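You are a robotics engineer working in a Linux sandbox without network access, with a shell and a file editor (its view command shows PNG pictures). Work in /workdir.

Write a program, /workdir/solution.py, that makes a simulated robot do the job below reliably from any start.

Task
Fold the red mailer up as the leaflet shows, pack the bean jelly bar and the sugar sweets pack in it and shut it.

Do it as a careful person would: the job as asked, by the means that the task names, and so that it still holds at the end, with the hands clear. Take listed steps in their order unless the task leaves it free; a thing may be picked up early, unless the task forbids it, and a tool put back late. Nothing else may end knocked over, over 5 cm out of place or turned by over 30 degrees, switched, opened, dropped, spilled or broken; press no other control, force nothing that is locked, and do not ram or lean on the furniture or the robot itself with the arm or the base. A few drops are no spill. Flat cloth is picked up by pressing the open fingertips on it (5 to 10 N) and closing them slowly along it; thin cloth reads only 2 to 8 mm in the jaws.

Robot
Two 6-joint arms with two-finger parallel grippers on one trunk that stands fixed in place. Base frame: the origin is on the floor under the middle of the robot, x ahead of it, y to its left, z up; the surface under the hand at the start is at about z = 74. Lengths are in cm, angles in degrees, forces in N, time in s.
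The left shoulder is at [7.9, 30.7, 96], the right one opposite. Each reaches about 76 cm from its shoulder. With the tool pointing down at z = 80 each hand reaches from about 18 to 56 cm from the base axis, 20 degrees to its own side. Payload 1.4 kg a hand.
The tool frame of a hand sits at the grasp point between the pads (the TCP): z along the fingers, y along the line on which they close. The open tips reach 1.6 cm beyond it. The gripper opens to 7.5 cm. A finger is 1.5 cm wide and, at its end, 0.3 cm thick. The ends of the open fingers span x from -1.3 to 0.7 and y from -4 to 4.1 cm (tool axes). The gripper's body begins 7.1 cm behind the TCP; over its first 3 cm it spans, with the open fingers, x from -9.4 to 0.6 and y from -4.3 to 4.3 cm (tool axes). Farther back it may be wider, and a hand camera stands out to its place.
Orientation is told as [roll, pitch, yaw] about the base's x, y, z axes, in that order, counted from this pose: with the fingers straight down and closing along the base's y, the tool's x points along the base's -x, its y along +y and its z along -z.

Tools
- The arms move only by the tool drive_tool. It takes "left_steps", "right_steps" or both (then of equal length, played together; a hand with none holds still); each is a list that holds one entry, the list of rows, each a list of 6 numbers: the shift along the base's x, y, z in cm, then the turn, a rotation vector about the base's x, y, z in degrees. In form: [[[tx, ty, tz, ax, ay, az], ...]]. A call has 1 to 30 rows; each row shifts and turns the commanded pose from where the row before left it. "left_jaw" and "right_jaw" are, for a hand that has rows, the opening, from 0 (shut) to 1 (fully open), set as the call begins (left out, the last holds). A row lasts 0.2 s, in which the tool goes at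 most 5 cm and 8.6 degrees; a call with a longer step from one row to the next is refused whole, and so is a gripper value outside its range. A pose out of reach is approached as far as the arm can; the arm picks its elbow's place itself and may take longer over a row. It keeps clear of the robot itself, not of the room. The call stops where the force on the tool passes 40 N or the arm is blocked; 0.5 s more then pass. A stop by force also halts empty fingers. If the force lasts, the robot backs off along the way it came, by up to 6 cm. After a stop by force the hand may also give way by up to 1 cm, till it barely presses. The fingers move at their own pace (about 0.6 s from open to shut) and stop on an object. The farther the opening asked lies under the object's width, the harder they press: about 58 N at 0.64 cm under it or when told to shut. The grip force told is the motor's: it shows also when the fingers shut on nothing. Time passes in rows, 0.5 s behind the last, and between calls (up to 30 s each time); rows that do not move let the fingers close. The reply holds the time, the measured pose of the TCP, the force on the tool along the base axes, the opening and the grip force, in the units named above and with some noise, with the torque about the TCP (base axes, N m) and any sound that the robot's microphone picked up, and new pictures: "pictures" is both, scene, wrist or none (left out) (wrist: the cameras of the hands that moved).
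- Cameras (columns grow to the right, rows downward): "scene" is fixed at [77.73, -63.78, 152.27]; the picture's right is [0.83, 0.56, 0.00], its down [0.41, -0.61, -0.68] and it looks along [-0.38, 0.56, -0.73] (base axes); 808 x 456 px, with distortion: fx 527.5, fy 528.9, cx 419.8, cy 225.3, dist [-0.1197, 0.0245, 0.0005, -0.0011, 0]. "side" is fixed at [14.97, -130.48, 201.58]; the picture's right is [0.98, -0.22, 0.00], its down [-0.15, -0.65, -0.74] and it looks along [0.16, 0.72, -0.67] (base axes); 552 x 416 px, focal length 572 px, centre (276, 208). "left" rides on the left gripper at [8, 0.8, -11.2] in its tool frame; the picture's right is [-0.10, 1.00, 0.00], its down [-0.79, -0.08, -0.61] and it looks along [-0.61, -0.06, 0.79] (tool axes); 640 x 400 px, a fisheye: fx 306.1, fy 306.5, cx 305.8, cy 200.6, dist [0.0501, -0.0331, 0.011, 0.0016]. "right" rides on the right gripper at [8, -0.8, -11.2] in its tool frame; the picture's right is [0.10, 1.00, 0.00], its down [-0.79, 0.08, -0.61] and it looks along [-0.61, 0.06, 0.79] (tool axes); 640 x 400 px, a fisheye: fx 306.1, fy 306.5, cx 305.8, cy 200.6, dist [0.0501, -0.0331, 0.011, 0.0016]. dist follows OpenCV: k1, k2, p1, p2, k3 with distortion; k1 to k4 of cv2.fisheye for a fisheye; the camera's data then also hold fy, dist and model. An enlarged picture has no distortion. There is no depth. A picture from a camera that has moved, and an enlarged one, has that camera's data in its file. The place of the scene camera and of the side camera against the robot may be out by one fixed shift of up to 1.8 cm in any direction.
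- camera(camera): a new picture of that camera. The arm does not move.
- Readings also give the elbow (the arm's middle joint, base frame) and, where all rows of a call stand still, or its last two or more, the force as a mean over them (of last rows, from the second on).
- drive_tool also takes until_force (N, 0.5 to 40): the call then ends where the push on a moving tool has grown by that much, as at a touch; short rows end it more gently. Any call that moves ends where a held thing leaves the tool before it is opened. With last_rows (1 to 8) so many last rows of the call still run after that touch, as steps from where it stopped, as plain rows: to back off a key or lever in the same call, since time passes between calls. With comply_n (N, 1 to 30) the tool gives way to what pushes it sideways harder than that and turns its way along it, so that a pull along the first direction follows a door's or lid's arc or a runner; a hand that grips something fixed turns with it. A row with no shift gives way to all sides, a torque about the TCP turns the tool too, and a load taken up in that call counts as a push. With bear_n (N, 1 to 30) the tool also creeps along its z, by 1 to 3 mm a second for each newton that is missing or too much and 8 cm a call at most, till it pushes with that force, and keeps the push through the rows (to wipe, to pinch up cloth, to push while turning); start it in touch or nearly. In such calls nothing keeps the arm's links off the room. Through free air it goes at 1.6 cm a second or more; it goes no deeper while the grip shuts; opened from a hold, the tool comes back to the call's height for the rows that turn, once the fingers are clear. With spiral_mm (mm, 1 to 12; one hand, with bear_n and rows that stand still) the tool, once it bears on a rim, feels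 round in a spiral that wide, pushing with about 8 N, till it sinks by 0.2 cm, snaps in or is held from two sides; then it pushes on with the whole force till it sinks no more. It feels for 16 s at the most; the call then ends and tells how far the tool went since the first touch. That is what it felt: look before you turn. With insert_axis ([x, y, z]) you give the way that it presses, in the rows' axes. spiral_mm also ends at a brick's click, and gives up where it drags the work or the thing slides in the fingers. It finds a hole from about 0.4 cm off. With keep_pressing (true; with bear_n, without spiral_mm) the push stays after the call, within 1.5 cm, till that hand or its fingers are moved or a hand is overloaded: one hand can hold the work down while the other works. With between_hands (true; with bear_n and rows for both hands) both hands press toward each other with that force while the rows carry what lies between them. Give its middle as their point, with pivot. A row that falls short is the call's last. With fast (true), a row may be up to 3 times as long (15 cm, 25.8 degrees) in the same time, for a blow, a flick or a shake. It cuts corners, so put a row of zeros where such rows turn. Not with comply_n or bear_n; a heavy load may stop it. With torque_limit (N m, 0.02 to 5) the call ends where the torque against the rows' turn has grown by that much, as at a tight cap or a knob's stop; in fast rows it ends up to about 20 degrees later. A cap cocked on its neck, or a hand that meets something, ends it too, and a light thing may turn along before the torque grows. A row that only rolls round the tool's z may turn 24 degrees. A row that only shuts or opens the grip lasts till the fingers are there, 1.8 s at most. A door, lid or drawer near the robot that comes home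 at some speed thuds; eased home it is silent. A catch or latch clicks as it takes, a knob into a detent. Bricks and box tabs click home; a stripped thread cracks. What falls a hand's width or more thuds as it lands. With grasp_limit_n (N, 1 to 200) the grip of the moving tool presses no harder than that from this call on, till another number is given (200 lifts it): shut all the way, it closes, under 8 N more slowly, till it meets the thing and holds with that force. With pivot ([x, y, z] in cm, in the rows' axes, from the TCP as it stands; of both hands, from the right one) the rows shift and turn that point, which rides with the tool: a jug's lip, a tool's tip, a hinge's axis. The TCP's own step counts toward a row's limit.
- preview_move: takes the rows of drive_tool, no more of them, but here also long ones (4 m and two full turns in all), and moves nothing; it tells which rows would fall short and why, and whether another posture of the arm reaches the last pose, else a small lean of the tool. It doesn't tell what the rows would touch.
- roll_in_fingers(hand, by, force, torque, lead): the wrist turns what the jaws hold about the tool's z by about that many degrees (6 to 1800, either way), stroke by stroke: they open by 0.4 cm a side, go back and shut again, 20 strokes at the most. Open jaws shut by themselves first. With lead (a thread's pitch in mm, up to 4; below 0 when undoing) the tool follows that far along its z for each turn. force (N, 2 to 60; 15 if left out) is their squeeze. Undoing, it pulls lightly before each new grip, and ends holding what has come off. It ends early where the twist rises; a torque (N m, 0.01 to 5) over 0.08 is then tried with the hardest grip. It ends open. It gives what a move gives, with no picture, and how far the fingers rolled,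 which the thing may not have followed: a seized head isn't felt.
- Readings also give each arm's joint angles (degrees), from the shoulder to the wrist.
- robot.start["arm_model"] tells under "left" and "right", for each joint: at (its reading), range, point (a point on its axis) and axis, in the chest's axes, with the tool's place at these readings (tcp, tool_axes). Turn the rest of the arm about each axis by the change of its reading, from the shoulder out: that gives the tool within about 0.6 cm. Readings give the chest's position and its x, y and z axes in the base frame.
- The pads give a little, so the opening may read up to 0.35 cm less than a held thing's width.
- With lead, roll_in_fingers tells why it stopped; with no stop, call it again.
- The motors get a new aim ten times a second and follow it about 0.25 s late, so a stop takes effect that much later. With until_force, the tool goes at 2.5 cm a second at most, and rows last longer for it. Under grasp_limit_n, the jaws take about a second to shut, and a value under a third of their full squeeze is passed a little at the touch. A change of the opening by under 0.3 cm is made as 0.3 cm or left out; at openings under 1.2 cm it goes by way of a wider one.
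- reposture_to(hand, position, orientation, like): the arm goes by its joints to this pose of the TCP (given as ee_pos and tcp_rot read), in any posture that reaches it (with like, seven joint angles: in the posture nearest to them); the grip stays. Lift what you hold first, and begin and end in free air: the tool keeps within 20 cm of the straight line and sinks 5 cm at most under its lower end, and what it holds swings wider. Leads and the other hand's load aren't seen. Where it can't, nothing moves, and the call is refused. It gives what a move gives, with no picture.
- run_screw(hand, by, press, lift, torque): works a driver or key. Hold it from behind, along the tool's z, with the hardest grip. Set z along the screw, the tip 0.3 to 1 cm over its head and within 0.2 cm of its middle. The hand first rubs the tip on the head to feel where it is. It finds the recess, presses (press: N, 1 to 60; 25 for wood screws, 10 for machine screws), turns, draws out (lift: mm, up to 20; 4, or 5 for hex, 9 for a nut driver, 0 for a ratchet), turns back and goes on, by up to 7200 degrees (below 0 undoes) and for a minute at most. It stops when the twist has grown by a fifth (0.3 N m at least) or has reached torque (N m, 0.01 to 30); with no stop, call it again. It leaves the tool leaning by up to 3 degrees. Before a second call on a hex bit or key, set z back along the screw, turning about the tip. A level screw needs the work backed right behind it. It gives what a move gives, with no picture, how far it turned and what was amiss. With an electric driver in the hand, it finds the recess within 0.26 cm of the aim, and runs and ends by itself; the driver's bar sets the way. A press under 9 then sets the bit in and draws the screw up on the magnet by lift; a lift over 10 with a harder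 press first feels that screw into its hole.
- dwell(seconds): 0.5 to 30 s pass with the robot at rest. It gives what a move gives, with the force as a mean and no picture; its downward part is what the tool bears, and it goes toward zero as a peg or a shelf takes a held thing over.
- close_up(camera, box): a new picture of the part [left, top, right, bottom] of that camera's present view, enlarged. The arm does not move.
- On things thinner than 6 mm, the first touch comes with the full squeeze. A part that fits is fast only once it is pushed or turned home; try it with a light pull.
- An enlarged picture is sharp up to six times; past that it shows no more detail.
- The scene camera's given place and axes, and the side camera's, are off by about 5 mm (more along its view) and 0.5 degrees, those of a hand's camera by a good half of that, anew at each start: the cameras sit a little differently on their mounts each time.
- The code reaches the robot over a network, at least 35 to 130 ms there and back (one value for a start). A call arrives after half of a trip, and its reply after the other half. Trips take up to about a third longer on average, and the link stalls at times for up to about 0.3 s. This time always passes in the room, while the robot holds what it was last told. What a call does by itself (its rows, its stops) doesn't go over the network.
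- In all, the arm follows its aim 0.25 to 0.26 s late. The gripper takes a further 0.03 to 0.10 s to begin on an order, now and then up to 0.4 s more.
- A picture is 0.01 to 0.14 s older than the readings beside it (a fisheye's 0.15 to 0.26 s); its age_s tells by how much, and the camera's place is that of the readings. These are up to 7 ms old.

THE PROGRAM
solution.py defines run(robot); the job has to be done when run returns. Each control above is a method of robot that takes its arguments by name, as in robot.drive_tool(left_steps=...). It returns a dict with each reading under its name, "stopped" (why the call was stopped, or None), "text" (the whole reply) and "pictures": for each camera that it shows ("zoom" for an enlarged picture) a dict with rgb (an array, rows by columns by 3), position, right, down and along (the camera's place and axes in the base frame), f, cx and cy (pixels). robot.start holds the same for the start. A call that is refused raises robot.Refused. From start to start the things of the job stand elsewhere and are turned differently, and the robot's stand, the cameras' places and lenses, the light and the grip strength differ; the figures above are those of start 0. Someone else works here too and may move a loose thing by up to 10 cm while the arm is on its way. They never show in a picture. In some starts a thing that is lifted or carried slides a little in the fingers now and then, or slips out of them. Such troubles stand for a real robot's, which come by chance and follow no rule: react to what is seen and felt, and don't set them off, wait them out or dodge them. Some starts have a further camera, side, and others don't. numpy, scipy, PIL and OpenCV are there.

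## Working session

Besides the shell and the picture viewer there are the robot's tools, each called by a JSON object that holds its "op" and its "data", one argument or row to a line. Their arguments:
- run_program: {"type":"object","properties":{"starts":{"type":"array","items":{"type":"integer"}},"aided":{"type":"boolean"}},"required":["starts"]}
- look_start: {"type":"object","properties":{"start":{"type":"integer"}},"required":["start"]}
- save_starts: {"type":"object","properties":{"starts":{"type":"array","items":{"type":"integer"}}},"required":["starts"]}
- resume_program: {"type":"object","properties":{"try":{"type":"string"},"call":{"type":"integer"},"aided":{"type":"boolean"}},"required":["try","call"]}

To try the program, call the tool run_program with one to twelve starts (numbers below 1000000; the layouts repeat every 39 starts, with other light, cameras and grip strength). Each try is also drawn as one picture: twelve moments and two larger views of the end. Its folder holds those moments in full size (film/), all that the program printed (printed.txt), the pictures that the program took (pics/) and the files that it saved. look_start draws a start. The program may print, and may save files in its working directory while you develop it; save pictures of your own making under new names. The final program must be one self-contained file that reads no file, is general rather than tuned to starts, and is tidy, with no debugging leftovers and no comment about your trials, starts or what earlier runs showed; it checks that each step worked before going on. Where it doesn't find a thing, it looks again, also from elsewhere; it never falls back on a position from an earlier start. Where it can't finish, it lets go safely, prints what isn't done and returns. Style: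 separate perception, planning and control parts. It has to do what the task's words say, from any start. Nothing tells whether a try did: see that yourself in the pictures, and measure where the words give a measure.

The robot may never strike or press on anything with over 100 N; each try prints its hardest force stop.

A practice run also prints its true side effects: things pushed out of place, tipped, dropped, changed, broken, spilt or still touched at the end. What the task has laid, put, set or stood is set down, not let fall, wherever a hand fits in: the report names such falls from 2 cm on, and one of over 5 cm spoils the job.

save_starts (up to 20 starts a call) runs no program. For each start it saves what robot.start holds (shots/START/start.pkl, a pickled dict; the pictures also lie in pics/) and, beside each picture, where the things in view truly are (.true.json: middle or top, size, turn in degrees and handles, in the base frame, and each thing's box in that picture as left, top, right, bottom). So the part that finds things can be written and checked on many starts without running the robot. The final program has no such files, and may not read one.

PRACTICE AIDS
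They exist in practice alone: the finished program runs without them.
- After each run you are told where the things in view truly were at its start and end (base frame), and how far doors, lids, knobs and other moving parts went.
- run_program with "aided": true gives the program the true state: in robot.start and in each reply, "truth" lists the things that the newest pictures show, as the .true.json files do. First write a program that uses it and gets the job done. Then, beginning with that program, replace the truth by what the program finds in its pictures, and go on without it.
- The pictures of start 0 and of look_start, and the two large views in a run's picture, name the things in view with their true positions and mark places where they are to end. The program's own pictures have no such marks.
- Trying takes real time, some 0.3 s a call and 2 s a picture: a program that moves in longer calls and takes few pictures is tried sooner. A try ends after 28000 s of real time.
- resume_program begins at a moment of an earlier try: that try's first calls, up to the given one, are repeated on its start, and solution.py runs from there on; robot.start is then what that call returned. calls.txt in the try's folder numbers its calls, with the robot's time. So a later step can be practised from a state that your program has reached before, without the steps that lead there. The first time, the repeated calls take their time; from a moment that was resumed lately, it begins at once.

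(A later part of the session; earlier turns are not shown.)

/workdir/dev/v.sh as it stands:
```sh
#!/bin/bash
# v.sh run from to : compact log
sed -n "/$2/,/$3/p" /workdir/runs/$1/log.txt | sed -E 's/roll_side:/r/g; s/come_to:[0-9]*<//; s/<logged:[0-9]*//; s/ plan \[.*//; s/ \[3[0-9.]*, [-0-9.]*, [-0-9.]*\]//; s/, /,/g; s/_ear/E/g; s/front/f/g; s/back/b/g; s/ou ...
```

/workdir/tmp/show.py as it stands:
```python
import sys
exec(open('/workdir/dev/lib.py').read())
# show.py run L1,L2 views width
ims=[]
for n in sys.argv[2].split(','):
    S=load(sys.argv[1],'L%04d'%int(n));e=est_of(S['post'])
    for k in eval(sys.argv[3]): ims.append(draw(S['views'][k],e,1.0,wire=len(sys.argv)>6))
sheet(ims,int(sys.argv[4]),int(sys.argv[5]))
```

View /workdir/runs/094_start1048/film.png

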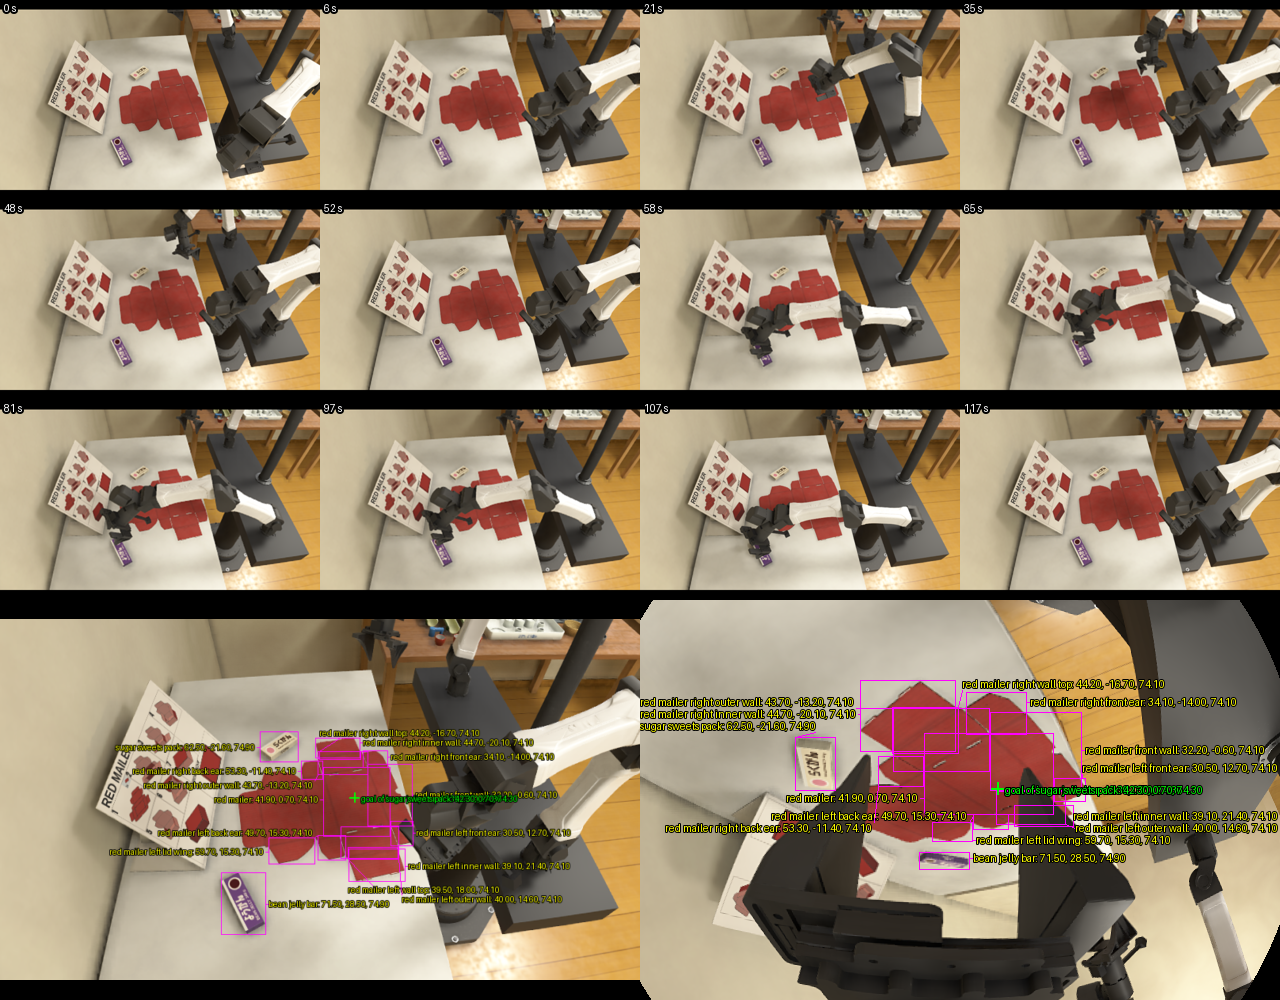

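{"op": "run_program", "data": {
  "starts": [1048,1044],
  "aided": true
}}

```text
start 1048: the program ran to its end; ended at 119 s after 74 calls; force stops 0; side effects: none; picture: runs/095_start1048/film.png
truly, at the start (base frame, cm): red mailer middle [41.9, 0.7, 74.1], turned -82.0 degrees; bean jelly bar middle [71.5, 28.5, 74.9], turned -64.0 degrees; red mailer inside top [42.3, 0.7, 74.3], turned -82.0 degrees; sugar sweets pack middle [62.5, -21.6, 74.9], turned -139.0 degrees; red mailer left inner wall middle [39.1, 21.4, 74.1], turned to 0.0 degrees (shut 90.0, open 0.0); red mailer right inner wall middle [44.7, -20.1, 74.1], turned to 0.0 degrees (shut 90.0, open 0.0); red mailer left wall top middle [39.5, 18.0, 74.1], turned to 0.0 degrees (shut 90.0, open 0.0); red mailer left front ear middle [30.5, 12.7, 74.1], turned to -0.0 degrees (shut 90.0, open 0.0); red mailer right wall top middle [44.2, -16.7, 74.1], turned to 0.0 degrees (shut 90.0, open 0.0); red mailer left outer wall middle [40.0, 14.6, 74.1], turned to 0.0 degrees (shut 90.0, open 0.0); red mailer right front ear middle [34.1, -14.0, 74.1], turned to -0.0 degrees (shut 90.0, open 0.0); red mailer right outer wall middle [43.7, -13.2, 74.1], turned to 0.0 degrees (shut 90.0, open 0.0)
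truly, at the end (base frame, cm): red mailer middle [41.9, 0.7, 74.1], turned -82.0 degrees; bean jelly bar middle [71.6, 28.5, 74.9], turned -63.0 degrees; red mailer inside top [42.3, 0.7, 74.3], turned -82.0 degrees; sugar sweets pack middle [62.5, -21.6, 74.9], turned -139.0 degrees; red mailer left inner wall middle [39.1, 21.4, 74.1], turned to 0.0 degrees (shut 90.0, open 0.0); red mailer left wall top middle [39.5, 18.0, 74.1], turned to 0.0 degrees (shut 90.0, open 0.0); red mailer right front ear middle [34.1, -14.0, 74.1], turned to -0.0 degrees (shut 90.0, open 0.0); red mailer right inner wall middle [44.7, -20.1, 74.1], turned to 0.0 degrees (shut 90.0, open 0.0); red mailer left front ear middle [30.5, 12.7, 74.1], turned to -0.0 degrees (shut 90.0, open 0.0); red mailer left outer wall middle [40.0, 14.6, 74.1], turned to 0.0 degrees (shut 90.0, open 0.0); red mailer right wall top middle [44.2, -16.7, 74.1], turned to 0.0 degrees (shut 90.0, open 0.0); red mailer right outer wall middle [43.7, -13.2, 74.1], turned to 0.0 degrees (shut 90.0, open 0.0); red mailer left back ear middle [49.7, 15.3, 74.1], turned to 0.0 degrees (shut 90.0, open 0.0); red mailer right back ear middle [53.3, -11.4, 74.1], turned to 0.0 degrees (shut 90.0, open 0.0); red mailer front wall middle [32.2, -0.6, 74.1], turned to 0.0 degrees (shut 90.0, open 0.0); red mailer left lid wing middle [59.7, 15.3, 74.1], turned to 0.0 degrees (shut 90.0, open 0.0)
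truly, parts that move: red mailer left inner wall turns from 90 (shut) to 0 (open) degrees: 0 at the start, 0 to 0 on the way, 0 at the end; red mailer right inner wall turns from 90 (shut) to 0 (open) degrees: 0 at the start, 0 to 0 on the way, 0 at the end; red mailer left wall top turns from 90 (shut) to 0 (open) degrees: 0 at the start, 0 to 0 on the way, 0 at the end; red mailer left front ear turns from 90 (shut) to 0 (open) degrees: -0 at the start, -0 to -0 on the way, -0 at the end; red mailer right wall top turns from 90 (shut) to 0 (open) degrees: 0 at the start, 0 to 0 on the way, 0 at the end; red mailer left outer wall turns from 90 (shut) to 0 (open) degrees: 0 at the start, 0 to 0 on the way, 0 at the end; red mailer right front ear turns from 90 (shut) to 0 (open) degrees: -0 at the start, -0 to -0 on the way, -0 at the end; red mailer right outer wall turns from 90 (shut) to 0 (open) degrees: 0 at the start, 0 to 0 on the way, 0 at the end
Stopped (set the bean jelly bar aside). Not done: make room for it, fold the front and back walls up, fold the ears in, fold the side walls, pack the sweets, bend the wings and the tuck flap, shut the lid.

start 1044: the program ran to its end; ended at 750 s after 386 calls; force stops 0; side effects: gift is still touched; picture: runs/095_start1044/film.png
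truly, at the start (base frame, cm): red mailer middle [43.3, 0.3, 74.1], turned -130.0 degrees; bean jelly bar middle [55.4, 35.9, 74.9], turned -27.0 degrees; red mailer inside top [43.6, 0.0, 74.3], turned -130.0 degrees; sugar sweets pack middle [49.8, -35.0, 74.9], turned 91.0 degrees; red mailer right wall top middle [32.0, -13.0, 74.1], turned to 0.0 degrees (shut 90.0, open 0.0); red mailer right outer wall middle [34.2, -10.3, 74.1], turned to 0.0 degrees (shut 90.0, open 0.0); red mailer right inner wall middle [29.7, -15.6, 74.1], turned to 0.0 degrees (shut 90.0, open 0.0); red mailer right front ear middle [27.2, -3.7, 74.1], turned to -0.0 degrees (shut 90.0, open 0.0); red mailer right back ear middle [41.9, -16.2, 74.1], turned to 0.0 degrees (shut 90.0, open 0.0); red mailer front wall middle [35.9, 6.6, 74.1], turned to 0.0 degrees (shut 90.0, open 0.0); red mailer back wall middle [50.8, -6.1, 74.1], turned to -0.0 degrees (shut 90.0, open 0.0); red mailer left front ear middle [44.7, 16.8, 74.1], turned to -0.0 degrees (shut 90.0, open 0.0); red mailer right lid wing middle [50.4, -21.6, 74.1], turned to 0.0 degrees (shut 90.0, open 0.0); red mailer lid middle [58.1, -12.3, 74.1], turned to 0.0 degrees (shut 90.0, open 0.0); red mailer left outer wall middle [52.4, 10.9, 74.1], turned to 0.0 degrees (shut 90.0, open 0.0); red mailer left wall top middle [54.7, 13.6, 74.1], turned to 0.0 degrees (shut 90.0, open 0.0)
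truly, at the end (base frame, cm): red mailer middle [38.7, -0.3, 74.1], turned -90.0 degrees; bean jelly bar middle [55.4, 35.9, 74.9], turned -27.0 degrees; red mailer inside top [39.1, -0.3, 74.3], turned -90.0 degrees; sugar sweets pack middle [43.2, -38.7, 74.9], turned 179.0 degrees; red mailer left front ear middle [34.2, 10.2, 77.8], turned to 89.9 degrees (shut 90.0, open 0.0); red mailer front wall middle [31.3, -0.3, 77.2], turned to 77.0 degrees (shut 90.0, open 0.0); red mailer right back ear middle [44.1, -11.1, 78.2], turned to 85.2 degrees (shut 90.0, open 0.0); red mailer right wall top middle [38.7, -17.8, 74.2], turned to 0.2 degrees (shut 90.0, open 0.0); red mailer left back ear middle [44.1, 10.5, 78.2], turned to 83.5 degrees (shut 90.0, open 0.0); red mailer left outer wall middle [38.7, 13.7, 74.1], turned to 0.0 degrees (shut 90.0, open 0.0); red mailer right inner wall middle [38.7, -21.2, 74.2], turned to 0.0 degrees (shut 90.0, open 0.0); red mailer right outer wall middle [38.7, -14.3, 74.2], turned to 0.3 degrees (shut 90.0, open 0.0); red mailer back wall middle [46.8, -0.3, 77.0], turned to 62.3 degrees (shut 90.0, open 0.0); red mailer right lid wing middle [51.2, -12.4, 85.7], turned to 1.4 degrees (shut 90.0, open 0.0); red mailer right front ear middle [34.3, -10.8, 77.8], turned to 90.8 degrees (shut 90.0, open 0.0); red mailer left wall top middle [38.7, 17.2, 74.2], turned to 1.0 degrees (shut 90.0, open 0.0)
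truly, parts that move: red mailer right wall top turns from 90 (shut) to 0 (open) degrees: 0 at the start, 0 to 0.3 on the way, 0.2 at the end; red mailer right outer wall turns from 90 (shut) to 0 (open) degrees: 0 at the start, -0.1 to 1.1 on the way, 0.3 at the end; red mailer right inner wall turns from 90 (shut) to 0 (open) degrees: 0 at the start, 0 to 0 on the way, 0 at the end; red mailer right front ear turns from 90 (shut) to 0 (open) degrees: -0 at the start, -27.2 to 152.8 on the way, 90.8 at the end; red mailer right back ear turns from 90 (shut) to 0 (open) degrees: 0 at the start, 0 to 142.7 on the way, 85.2 at the end; red mailer front wall turns from 90 (shut) to 0 (open) degrees: 0 at the start, 0 to 147.5 on the way, 77 at the end; red mailer back wall turns from 90 (shut) to 0 (open) degrees: -0 at the start, -0 to 129.6 on the way, 62.3 at the end; red mailer left front ear turns from 90 (shut) to 0 (open) degrees: -0 at the start, -27.2 to 150.3 on the way, 89.9 at the end
```

```bash
cd /workdir; cut -c1-220 runs/095_start1048/log.txt | head -50; dev/v.sh 095_start1044 'bend the f' 'ENDX' 220 | cut -c1-240 | head -50
```

```text
[4] 0s survey:1762 [41.8, 1.0, 7.6] off [-0.0, 0.3, -0.1]  m0.95/0.07 2s 
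[21] 32s tune_arms:1773<survey:1766 [41.0, 0.7, 7.9] off [-0.9, 0.0, 0.2]  m0.75/0.00 0s 
  [33] bean scene 0.89 [70.8, 28.8, -64.5] true [71.5, 28.5, 74.9] -64.0 0 
  [34] suga scene 0.87 [61.6, -21.6, -138.5] true [62.5, -21.6, 74.9] -139.0 0 
== [34] set the bean jelly bar aside #0
  [36] bean left 0.54 [71.3, 28.9, 118.5] true [71.5, 28.5, 74.9] -64.0 0 
  [37] bean scene 0.42 [50.0, 21.1, -82.5] true [71.5, 28.5, 74.9] -64.0 0 
  [38] bean side 0.73 [70.9, 28.8, -65.5] true [71.5, 28.5, 74.9] -64.0 0 
  [38] ! slack -9 left take:1818<set_aside:1844<logged:2477
  [38] MISHAP out of reach take:1818<set_aside:1844<logged:2477
  [44] bean left 0.75 [70.9, 29.0, -65.5] true [71.5, 28.5, 74.9] -64.0 0 
== [44] set the bean jelly bar aside #1
  [46] bean left 0.54 [72.4, 29.4, 120.0] true [71.6, 28.5, 74.9] -63.0 0 
  [47] bean scene 0.43 [49.9, 21.0, -82.5] true [71.6, 28.5, 74.9] -63.0 0 
  [48] bean side 0.73 [71.0, 28.8, -64.5] true [71.6, 28.5, 74.9] -63.0 0 
  [48] ! slack -9 left take:1818<set_aside:1844<logged:2477
  [48] MISHAP out of reach take:1818<set_aside:1844<logged:2477
  [54] bean left 0.76 [70.9, 29.0, -65.5] true [71.6, 28.5, 74.9] -63.0 0 
== [54] set the bean jelly bar aside #2
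  [56] bean left 0.54 [70.7, 28.3, 118.5] true [71.6, 28.5, 74.9] -63.0 0 
  [57] bean scene 0.42 [50.0, 21.2, -82.5] true [71.6, 28.5, 74.9] -63.0 0 
  [58] bean side 0.74 [71.0, 28.8, -64.5] true [71.6, 28.5, 74.9] -63.0 0 
  [58] ! slack -9 left take:1818<set_aside:1844<logged:2477
  [58] MISHAP out of reach take:1818<set_aside:1844<logged:2477
  [64] bean left 0.75 [70.9, 29.0, -65.5] true [71.6, 28.5, 74.9] -63.0 0 
== [64] set the bean jelly bar aside #3
  [66] bean left 0.54 [71.2, 28.7, 118.5] true [71.6, 28.5, 74.9] -63.0 0 
  [67] bean scene 0.42 [50.0, 21.2, -82.5] true [71.6, 28.5, 74.9] -63.0 0 
  [68] bean side 0.74 [71.0, 28.8, -64.5] true [71.6, 28.5, 74.9] -63.0 0 
  [68] ! slack -9 left take:1818<set_aside:1844<logged:2477
  [68] MISHAP out of reach take:1818<set_aside:1844<logged:2477
  [74] bean left 0.75 [71.0, 29.0, -65.5] true [71.6, 28.5, 74.9] -63.0 0 
END 74 calls 118.6 s; real 100 cpu 24
== [173] bend the f crease #0
[177] grip_card:1733 [41.1,-5.2,57.3] off [0.7,0.0,0.4]  
[197] slide_home:1967<raise_f:1960 off [0.8,-0.1,0.5] floor=0 f=85? b=59? fER=-12 fEL=-11 
== [197] fold the left f ear in #0
[201] press:1728 off [0.7,0.0,0.5] f=85(T88) 
[209] fold:1743 off [0.8,-0.0,0.5] f=88 
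[228] fold:1753<foldE:2006 off [0.9,0.0,0.6] f=88(T79) fEL=-2(T88) BAD
== [228] fold the left f ear in #1
[232] fold:1743 off [0.8,-0.1,0.5] f=81 fEL=-2(T88) BAD
[252] fold:1753<foldE:2006 off [0.9,-0.0,0.6] fEL=85(T90) 
== [252] fold the left b ear in #0
[256] straighten:1995 off [0.7,0.1,0.5] f=78 fEL=83(T90) 
[264] fold:1743 off [0.6,-0.0,0.6] b=54 fEL=82(T90) 
[268] fold:1743 off [0.6,0.0,0.6] f=81 fEL=81(T90) 
[288] fold:1753<foldE:2006 off [0.8,0.1,0.5] b=54(T72) fEL=79(T90) bEL=-1(T19) m0.41/0.15 1s BAD
== [288] fold the left b ear in #1
[292] straighten:1995 off [0.8,0.1,0.5] b=69 lid=4(T-0) fEL=78(T90) bEL=21 
[296] straighten:1995 off [0.7,0.0,0.5] lid=-0 fEL=78(T90) 
[303] fold:1743 off [0.7,0.2,0.6] b=73 fEL=77(T90) 
[320] fold:1753<foldE:2006 off [0.9,0.2,1.0] b=65 fEL=75(T90) bEL=85 BAD
== [320] fold the right f ear in #0
[328] press:1728 off [0.7,-0.2,0.8] fEL=74(T90) BAD
[336] fold:1743 off [0.8,0.0,0.8] fEL=73(T90) BAD
[356] fold:1753<foldE:2006 off [0.8,-0.1,0.7] fER=84(T91) fEL=71(T90) BAD
== [356] fold the right b ear in #0
[360] straighten:1995 off [0.7,-0.1,0.8] fER=82(T91) fEL=69(T90) BAD
[368] fold:1743 off [0.7,-0.0,0.7] b=74 fER=81(T91) fEL=68(T90) BAD
[386] fold:1753<foldE:2006 off [0.7,-0.1,0.7] b=64 fER=81(T91) bER=87 fEL=67(T90) BAD
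== [386] until lock the right side
END 386 calls 749.8 s; real 901 cpu 42
```

```bash
cd /workdir; python3 tmp/show.py 95.1044 228,264,288 '[0,1,2]' 3 620 wire
```

```text
(no output)
```

View /workdir/tmp/a.png

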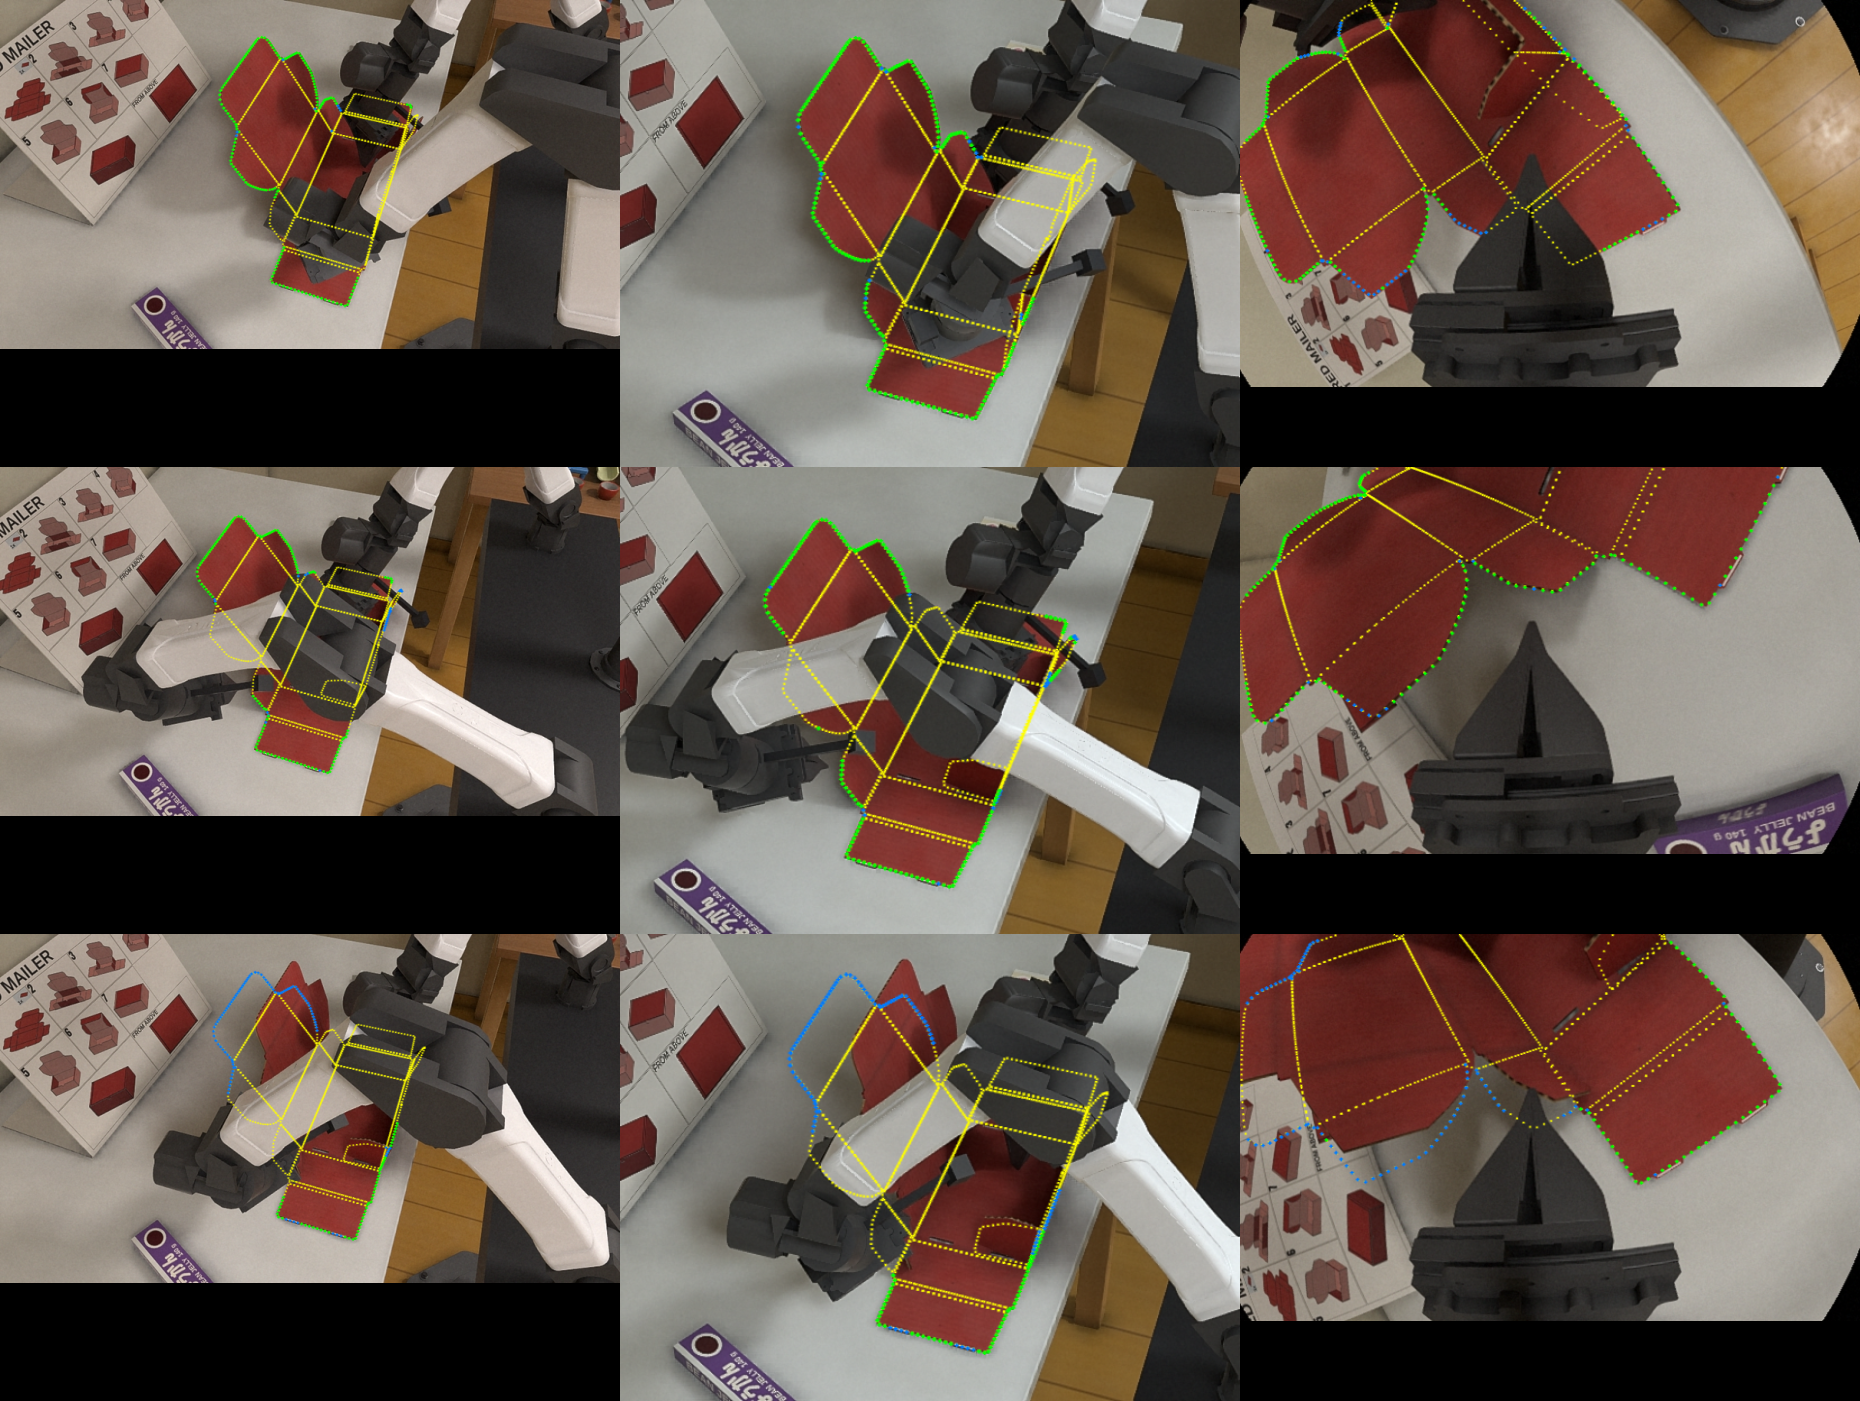

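```bash
cd /workdir; sed -n 100,106p dev/e_track.py; sed -n 123,260p dev/e_track.py
```

```text
    def eye(self, view, tune=None):
        tune = self.tune if tune is None else tune
        t = tune[TUNE_AT[view.camera]][-6:]
        given = view.mount if view.camera in SIDES else view.pose
        pose = frame(rotvec(t[:3]) @ given[:3, :3], given[:3, 3] + t[3:])
        return self.tool(view.camera, view.joints[view.camera], tune) @ pose if view.camera in SIDES else pose

        return twists

    # -- the mailer
    def frames(self, **changes):
        return panel_frames(self.pose, {**self.angles, **changes})

    def moved(self, step):
        """Pose and angles after a step of the mailer's state."""
        return nudged(self.pose, *step[:3]), {name: self.angles[name] + d for name, d in zip(NAMES, step[3:])}

    def loosen(self, doubts):
        """Admit that the mailer's state may have changed by so much since it was last seen."""
        self.cov[TUNES:, TUNES:] += np.diag(doubts ** 2)

    def forget(self, index, doubt):
        self.cov[TUNES + index, :] = self.cov[:, TUNES + index] = 0.0
        self.cov[TUNES + index, TUNES + index] = doubt ** 2

    def expect(self, doubt, **angles):
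        """Take some panels to stand at new angles, give or take a doubt."""
        for name, angle in angles.items():
            self.angles[name] = angle
            self.forget(3 + NAMES.index(name), doubt)

    def expect_at(self, pose, shift, yaw):
        self.pose = pose
        for index, doubt in enumerate((shift, shift, yaw)):
            self.forget(index, doubt)

    def doubts(self):
        return np.sqrt(np.diag(self.cov)[TUNES:])

    def fit(self, views, step, rounds=7):
        """Fit the state to the card's edges, from a step that is about right; returns the share of edges matched."""
        size = STATES + 6 * len(views)
        prior = np.diag(np.r_[np.zeros(STATES), np.tile(SHAKE, len(views)) ** -2.0])
        prior[:STATES, :STATES] = np.linalg.inv(self.cov)
        spread = np.linalg.inv(prior + np.diag(np.r_[np.zeros(TUNES), GRAIN ** -2.0, np.zeros(size - STATES)]))
        twists = [self.eye_twists(view) for view in views]
        screens = [self.screening_balls(view) for view in views]
        x = np.r_[np.zeros(TUNES), step, np.zeros(size - STATES)]
        for turn in range(rounds):
            frames = panel_frames(*self.moved(x[TUNES:STATES]))
            rows, offsets, widths = [], [], []
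            for k, view in enumerate(views):
                own = slice(STATES + 6 * k, STATES + 6 * k + 6)
                eye = self.eye(view, self.tune + x[:TUNES])
                eye = frame(rotvec(x[own][:3]) @ eye[:3, :3], eye[:3, 3] + x[own][3:])
                edges = Edges(view, eye, frames, screens[k])
                J = np.zeros((len(edges.points), size))
                J[:, :TUNES] = -edges.wrench @ twists[k]
                J[:, TUNES:STATES] = edges.mailer_slopes(self.pose[:3, 3] + (*x[TUNES:TUNES + 2], 0.0), frames)
                J[:, own] = -edges.slopes_about(eye[:3, 3])
                doubt = np.sqrt(np.sum((J @ spread) * J, axis=1))
                width = np.clip(2.5 * doubt, 3.0, 70.0) * 0.55 ** turn + 2.5
                rows.append(J), widths.append(width), offsets.append(edges.search(width))
            J, offset, width = (np.concatenate(part) for part in (rows, offsets, widths))
            found = np.isfinite(offset)
            offset = np.nan_to_num(offset)
            step = np.zeros(size)
            for _ in range(6):
                weight = found / (1 + ((offset - J @ step) / (0.3 * width)) ** 2) ** 2 / (0.4 * width) ** 2
                information = prior + J.T @ (J * weight[:, None])
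                step = np.linalg.solve(information, J.T @ (weight * offset) - prior @ x)
            x += step
        self.pose, self.angles = self.moved(x[TUNES:STATES])
        self.tune = self.tune + x[:TUNES]
        self.cov = np.linalg.inv(information)[:STATES, :STATES]
        return float(np.sum(found & (np.abs(offset - J @ step) < 1.5)) / max(len(found), 30))


class Edges:
    """The card's edges that a camera should see, for one state of the mailer."""

    def __init__(self, view, eye, frames, screens):
        self.view = view
        middle, axes = placed(frames, MARK_PANEL, MARK_POINT)
        outward = np.einsum("nij,nj->ni", axes, MARK_NORMAL)
        face, origin = axes[:, :, 2], eye[:3, 3]
        reach = np.linalg.norm(middle - origin, axis=1)
        rays = (middle - origin) / reach[:, None]
        across = np.cross(rays, np.cross(outward, face))
        across /= np.linalg.norm(across, axis=1)[:, None] + 1e-9
        across *= np.sign(np.sum(across * outward, axis=1))[:, None]
        points = middle + face * (CARD / 2 * np.sign(np.sum(across * face, axis=1)))[:, None]
        pixels = view.project(points, eye)
        keep = ((pixels > 5).all(1) & (pixels < [view.width - 6, view.height - 6]).all(1)
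                & (rays @ eye[:3, 2] > 0.3))
        keep[keep] = ~hidden_by_robot(origin, rays[keep], reach[keep], screens, 0.3)
        index = np.flatnonzero(keep)
        probe = np.maximum(4.0 * reach[index] / view.focal[0], 0.45)[:, None] * across[index]
        inner = middle[index] - 0.1 * outward[index] - origin
        outer = points[index] + probe - origin
        both = np.vstack([inner, outer])
        first, _ = cast_on_card(origin, both / np.linalg.norm(both, axis=1)[:, None], frames)
        seen = first[:len(index)] == MARK_PANEL[index]
        index = index[seen & (first[len(index):] < 0)]
        self.panel, self.points, self.pixels = MARK_PANEL[index], points[index], pixels[index]
        slope = np.stack([view.project(self.points + 0.01 * axis, eye) - self.pixels for axis in np.eye(3)], 2) / 0.01
        along = np.einsum("nij,nj->ni", slope, np.cross(outward, face)[index])
        normal = np.column_stack([along[:, 1], -along[:, 0]]) / (np.linalg.norm(along, axis=1)[:, None] + 1e-9)
        self.normal = normal * np.sign(np.einsum("ni,nij,nj->n", normal, slope, across[index]))[:, None]
        push = np.einsum("ni,nij->nj", self.normal, slope)
        self.wrench = np.hstack([np.cross(self.points, push), push])

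    def slopes_about(self, centre):
        """Pixels that each edge moves for a degree about each axis through a point, and for a cm along it."""
        push = self.wrench[:, 3:]
        return np.hstack([np.radians(np.cross(self.points - centre, push)), push])

    def mailer_slopes(self, origin, frames):
        columns = [self.slopes_about(origin)[:, [3, 4, 2]]]
        for k, (name, panel) in enumerate(PANELS.items()):
            axis, point = frames[name][:3, :3] @ panel.axis, apply(frames[name], panel.point)
            turn = np.radians(self.wrench @ np.r_[axis, np.cross(point, axis)])
            columns.append((turn * CARRIED_BY[self.panel, k])[:, None])
        return np.hstack(columns)

    def search(self, width):
        """How far along its normal each edge lies in the picture (nan: not found)."""
        if not len(width):
            return np.zeros(0)
        half = np.ceil(width.max()) + 3.0
        s = np.arange(-half, half + 0.1, 0.5)
        lines = self.pixels[:, None] + s[None, :, None] * self.normal[:, None]
        red, shade = sample(self.view.redness, lines), sample(self.view.shade, lines)
        inside, outside = red[:, :-12], red[:, 12:]
        likely = (inside > 0.25) & (inside - outside > 0.17) & (shade[:, 12:] - shade[:, :-12] > 0.1)
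        steep = shade[:, 7:-5] - shade[:, 5:-7] + red[:, 5:-7] - red[:, 7:-5]
        s = s[6:-6]
        score = steep * likely * np.exp(-0.5 * (s / width[:, None]) ** 2) * (np.abs(s) <= width[:, None])
        best = np.clip(score.argmax(1), 1, len(s) - 2)
        rows = np.arange(len(best))
        a, b, c = (steep[rows, best + k] for k in (-1, 0, 1))
        fine = np.clip(0.25 * (a - c) / np.minimum(a - 2 * b + c, -1e-6), -0.25, 0.25)
        return np.where(score.max(1) > 0.03, s[best] + fine, np.nan)
```

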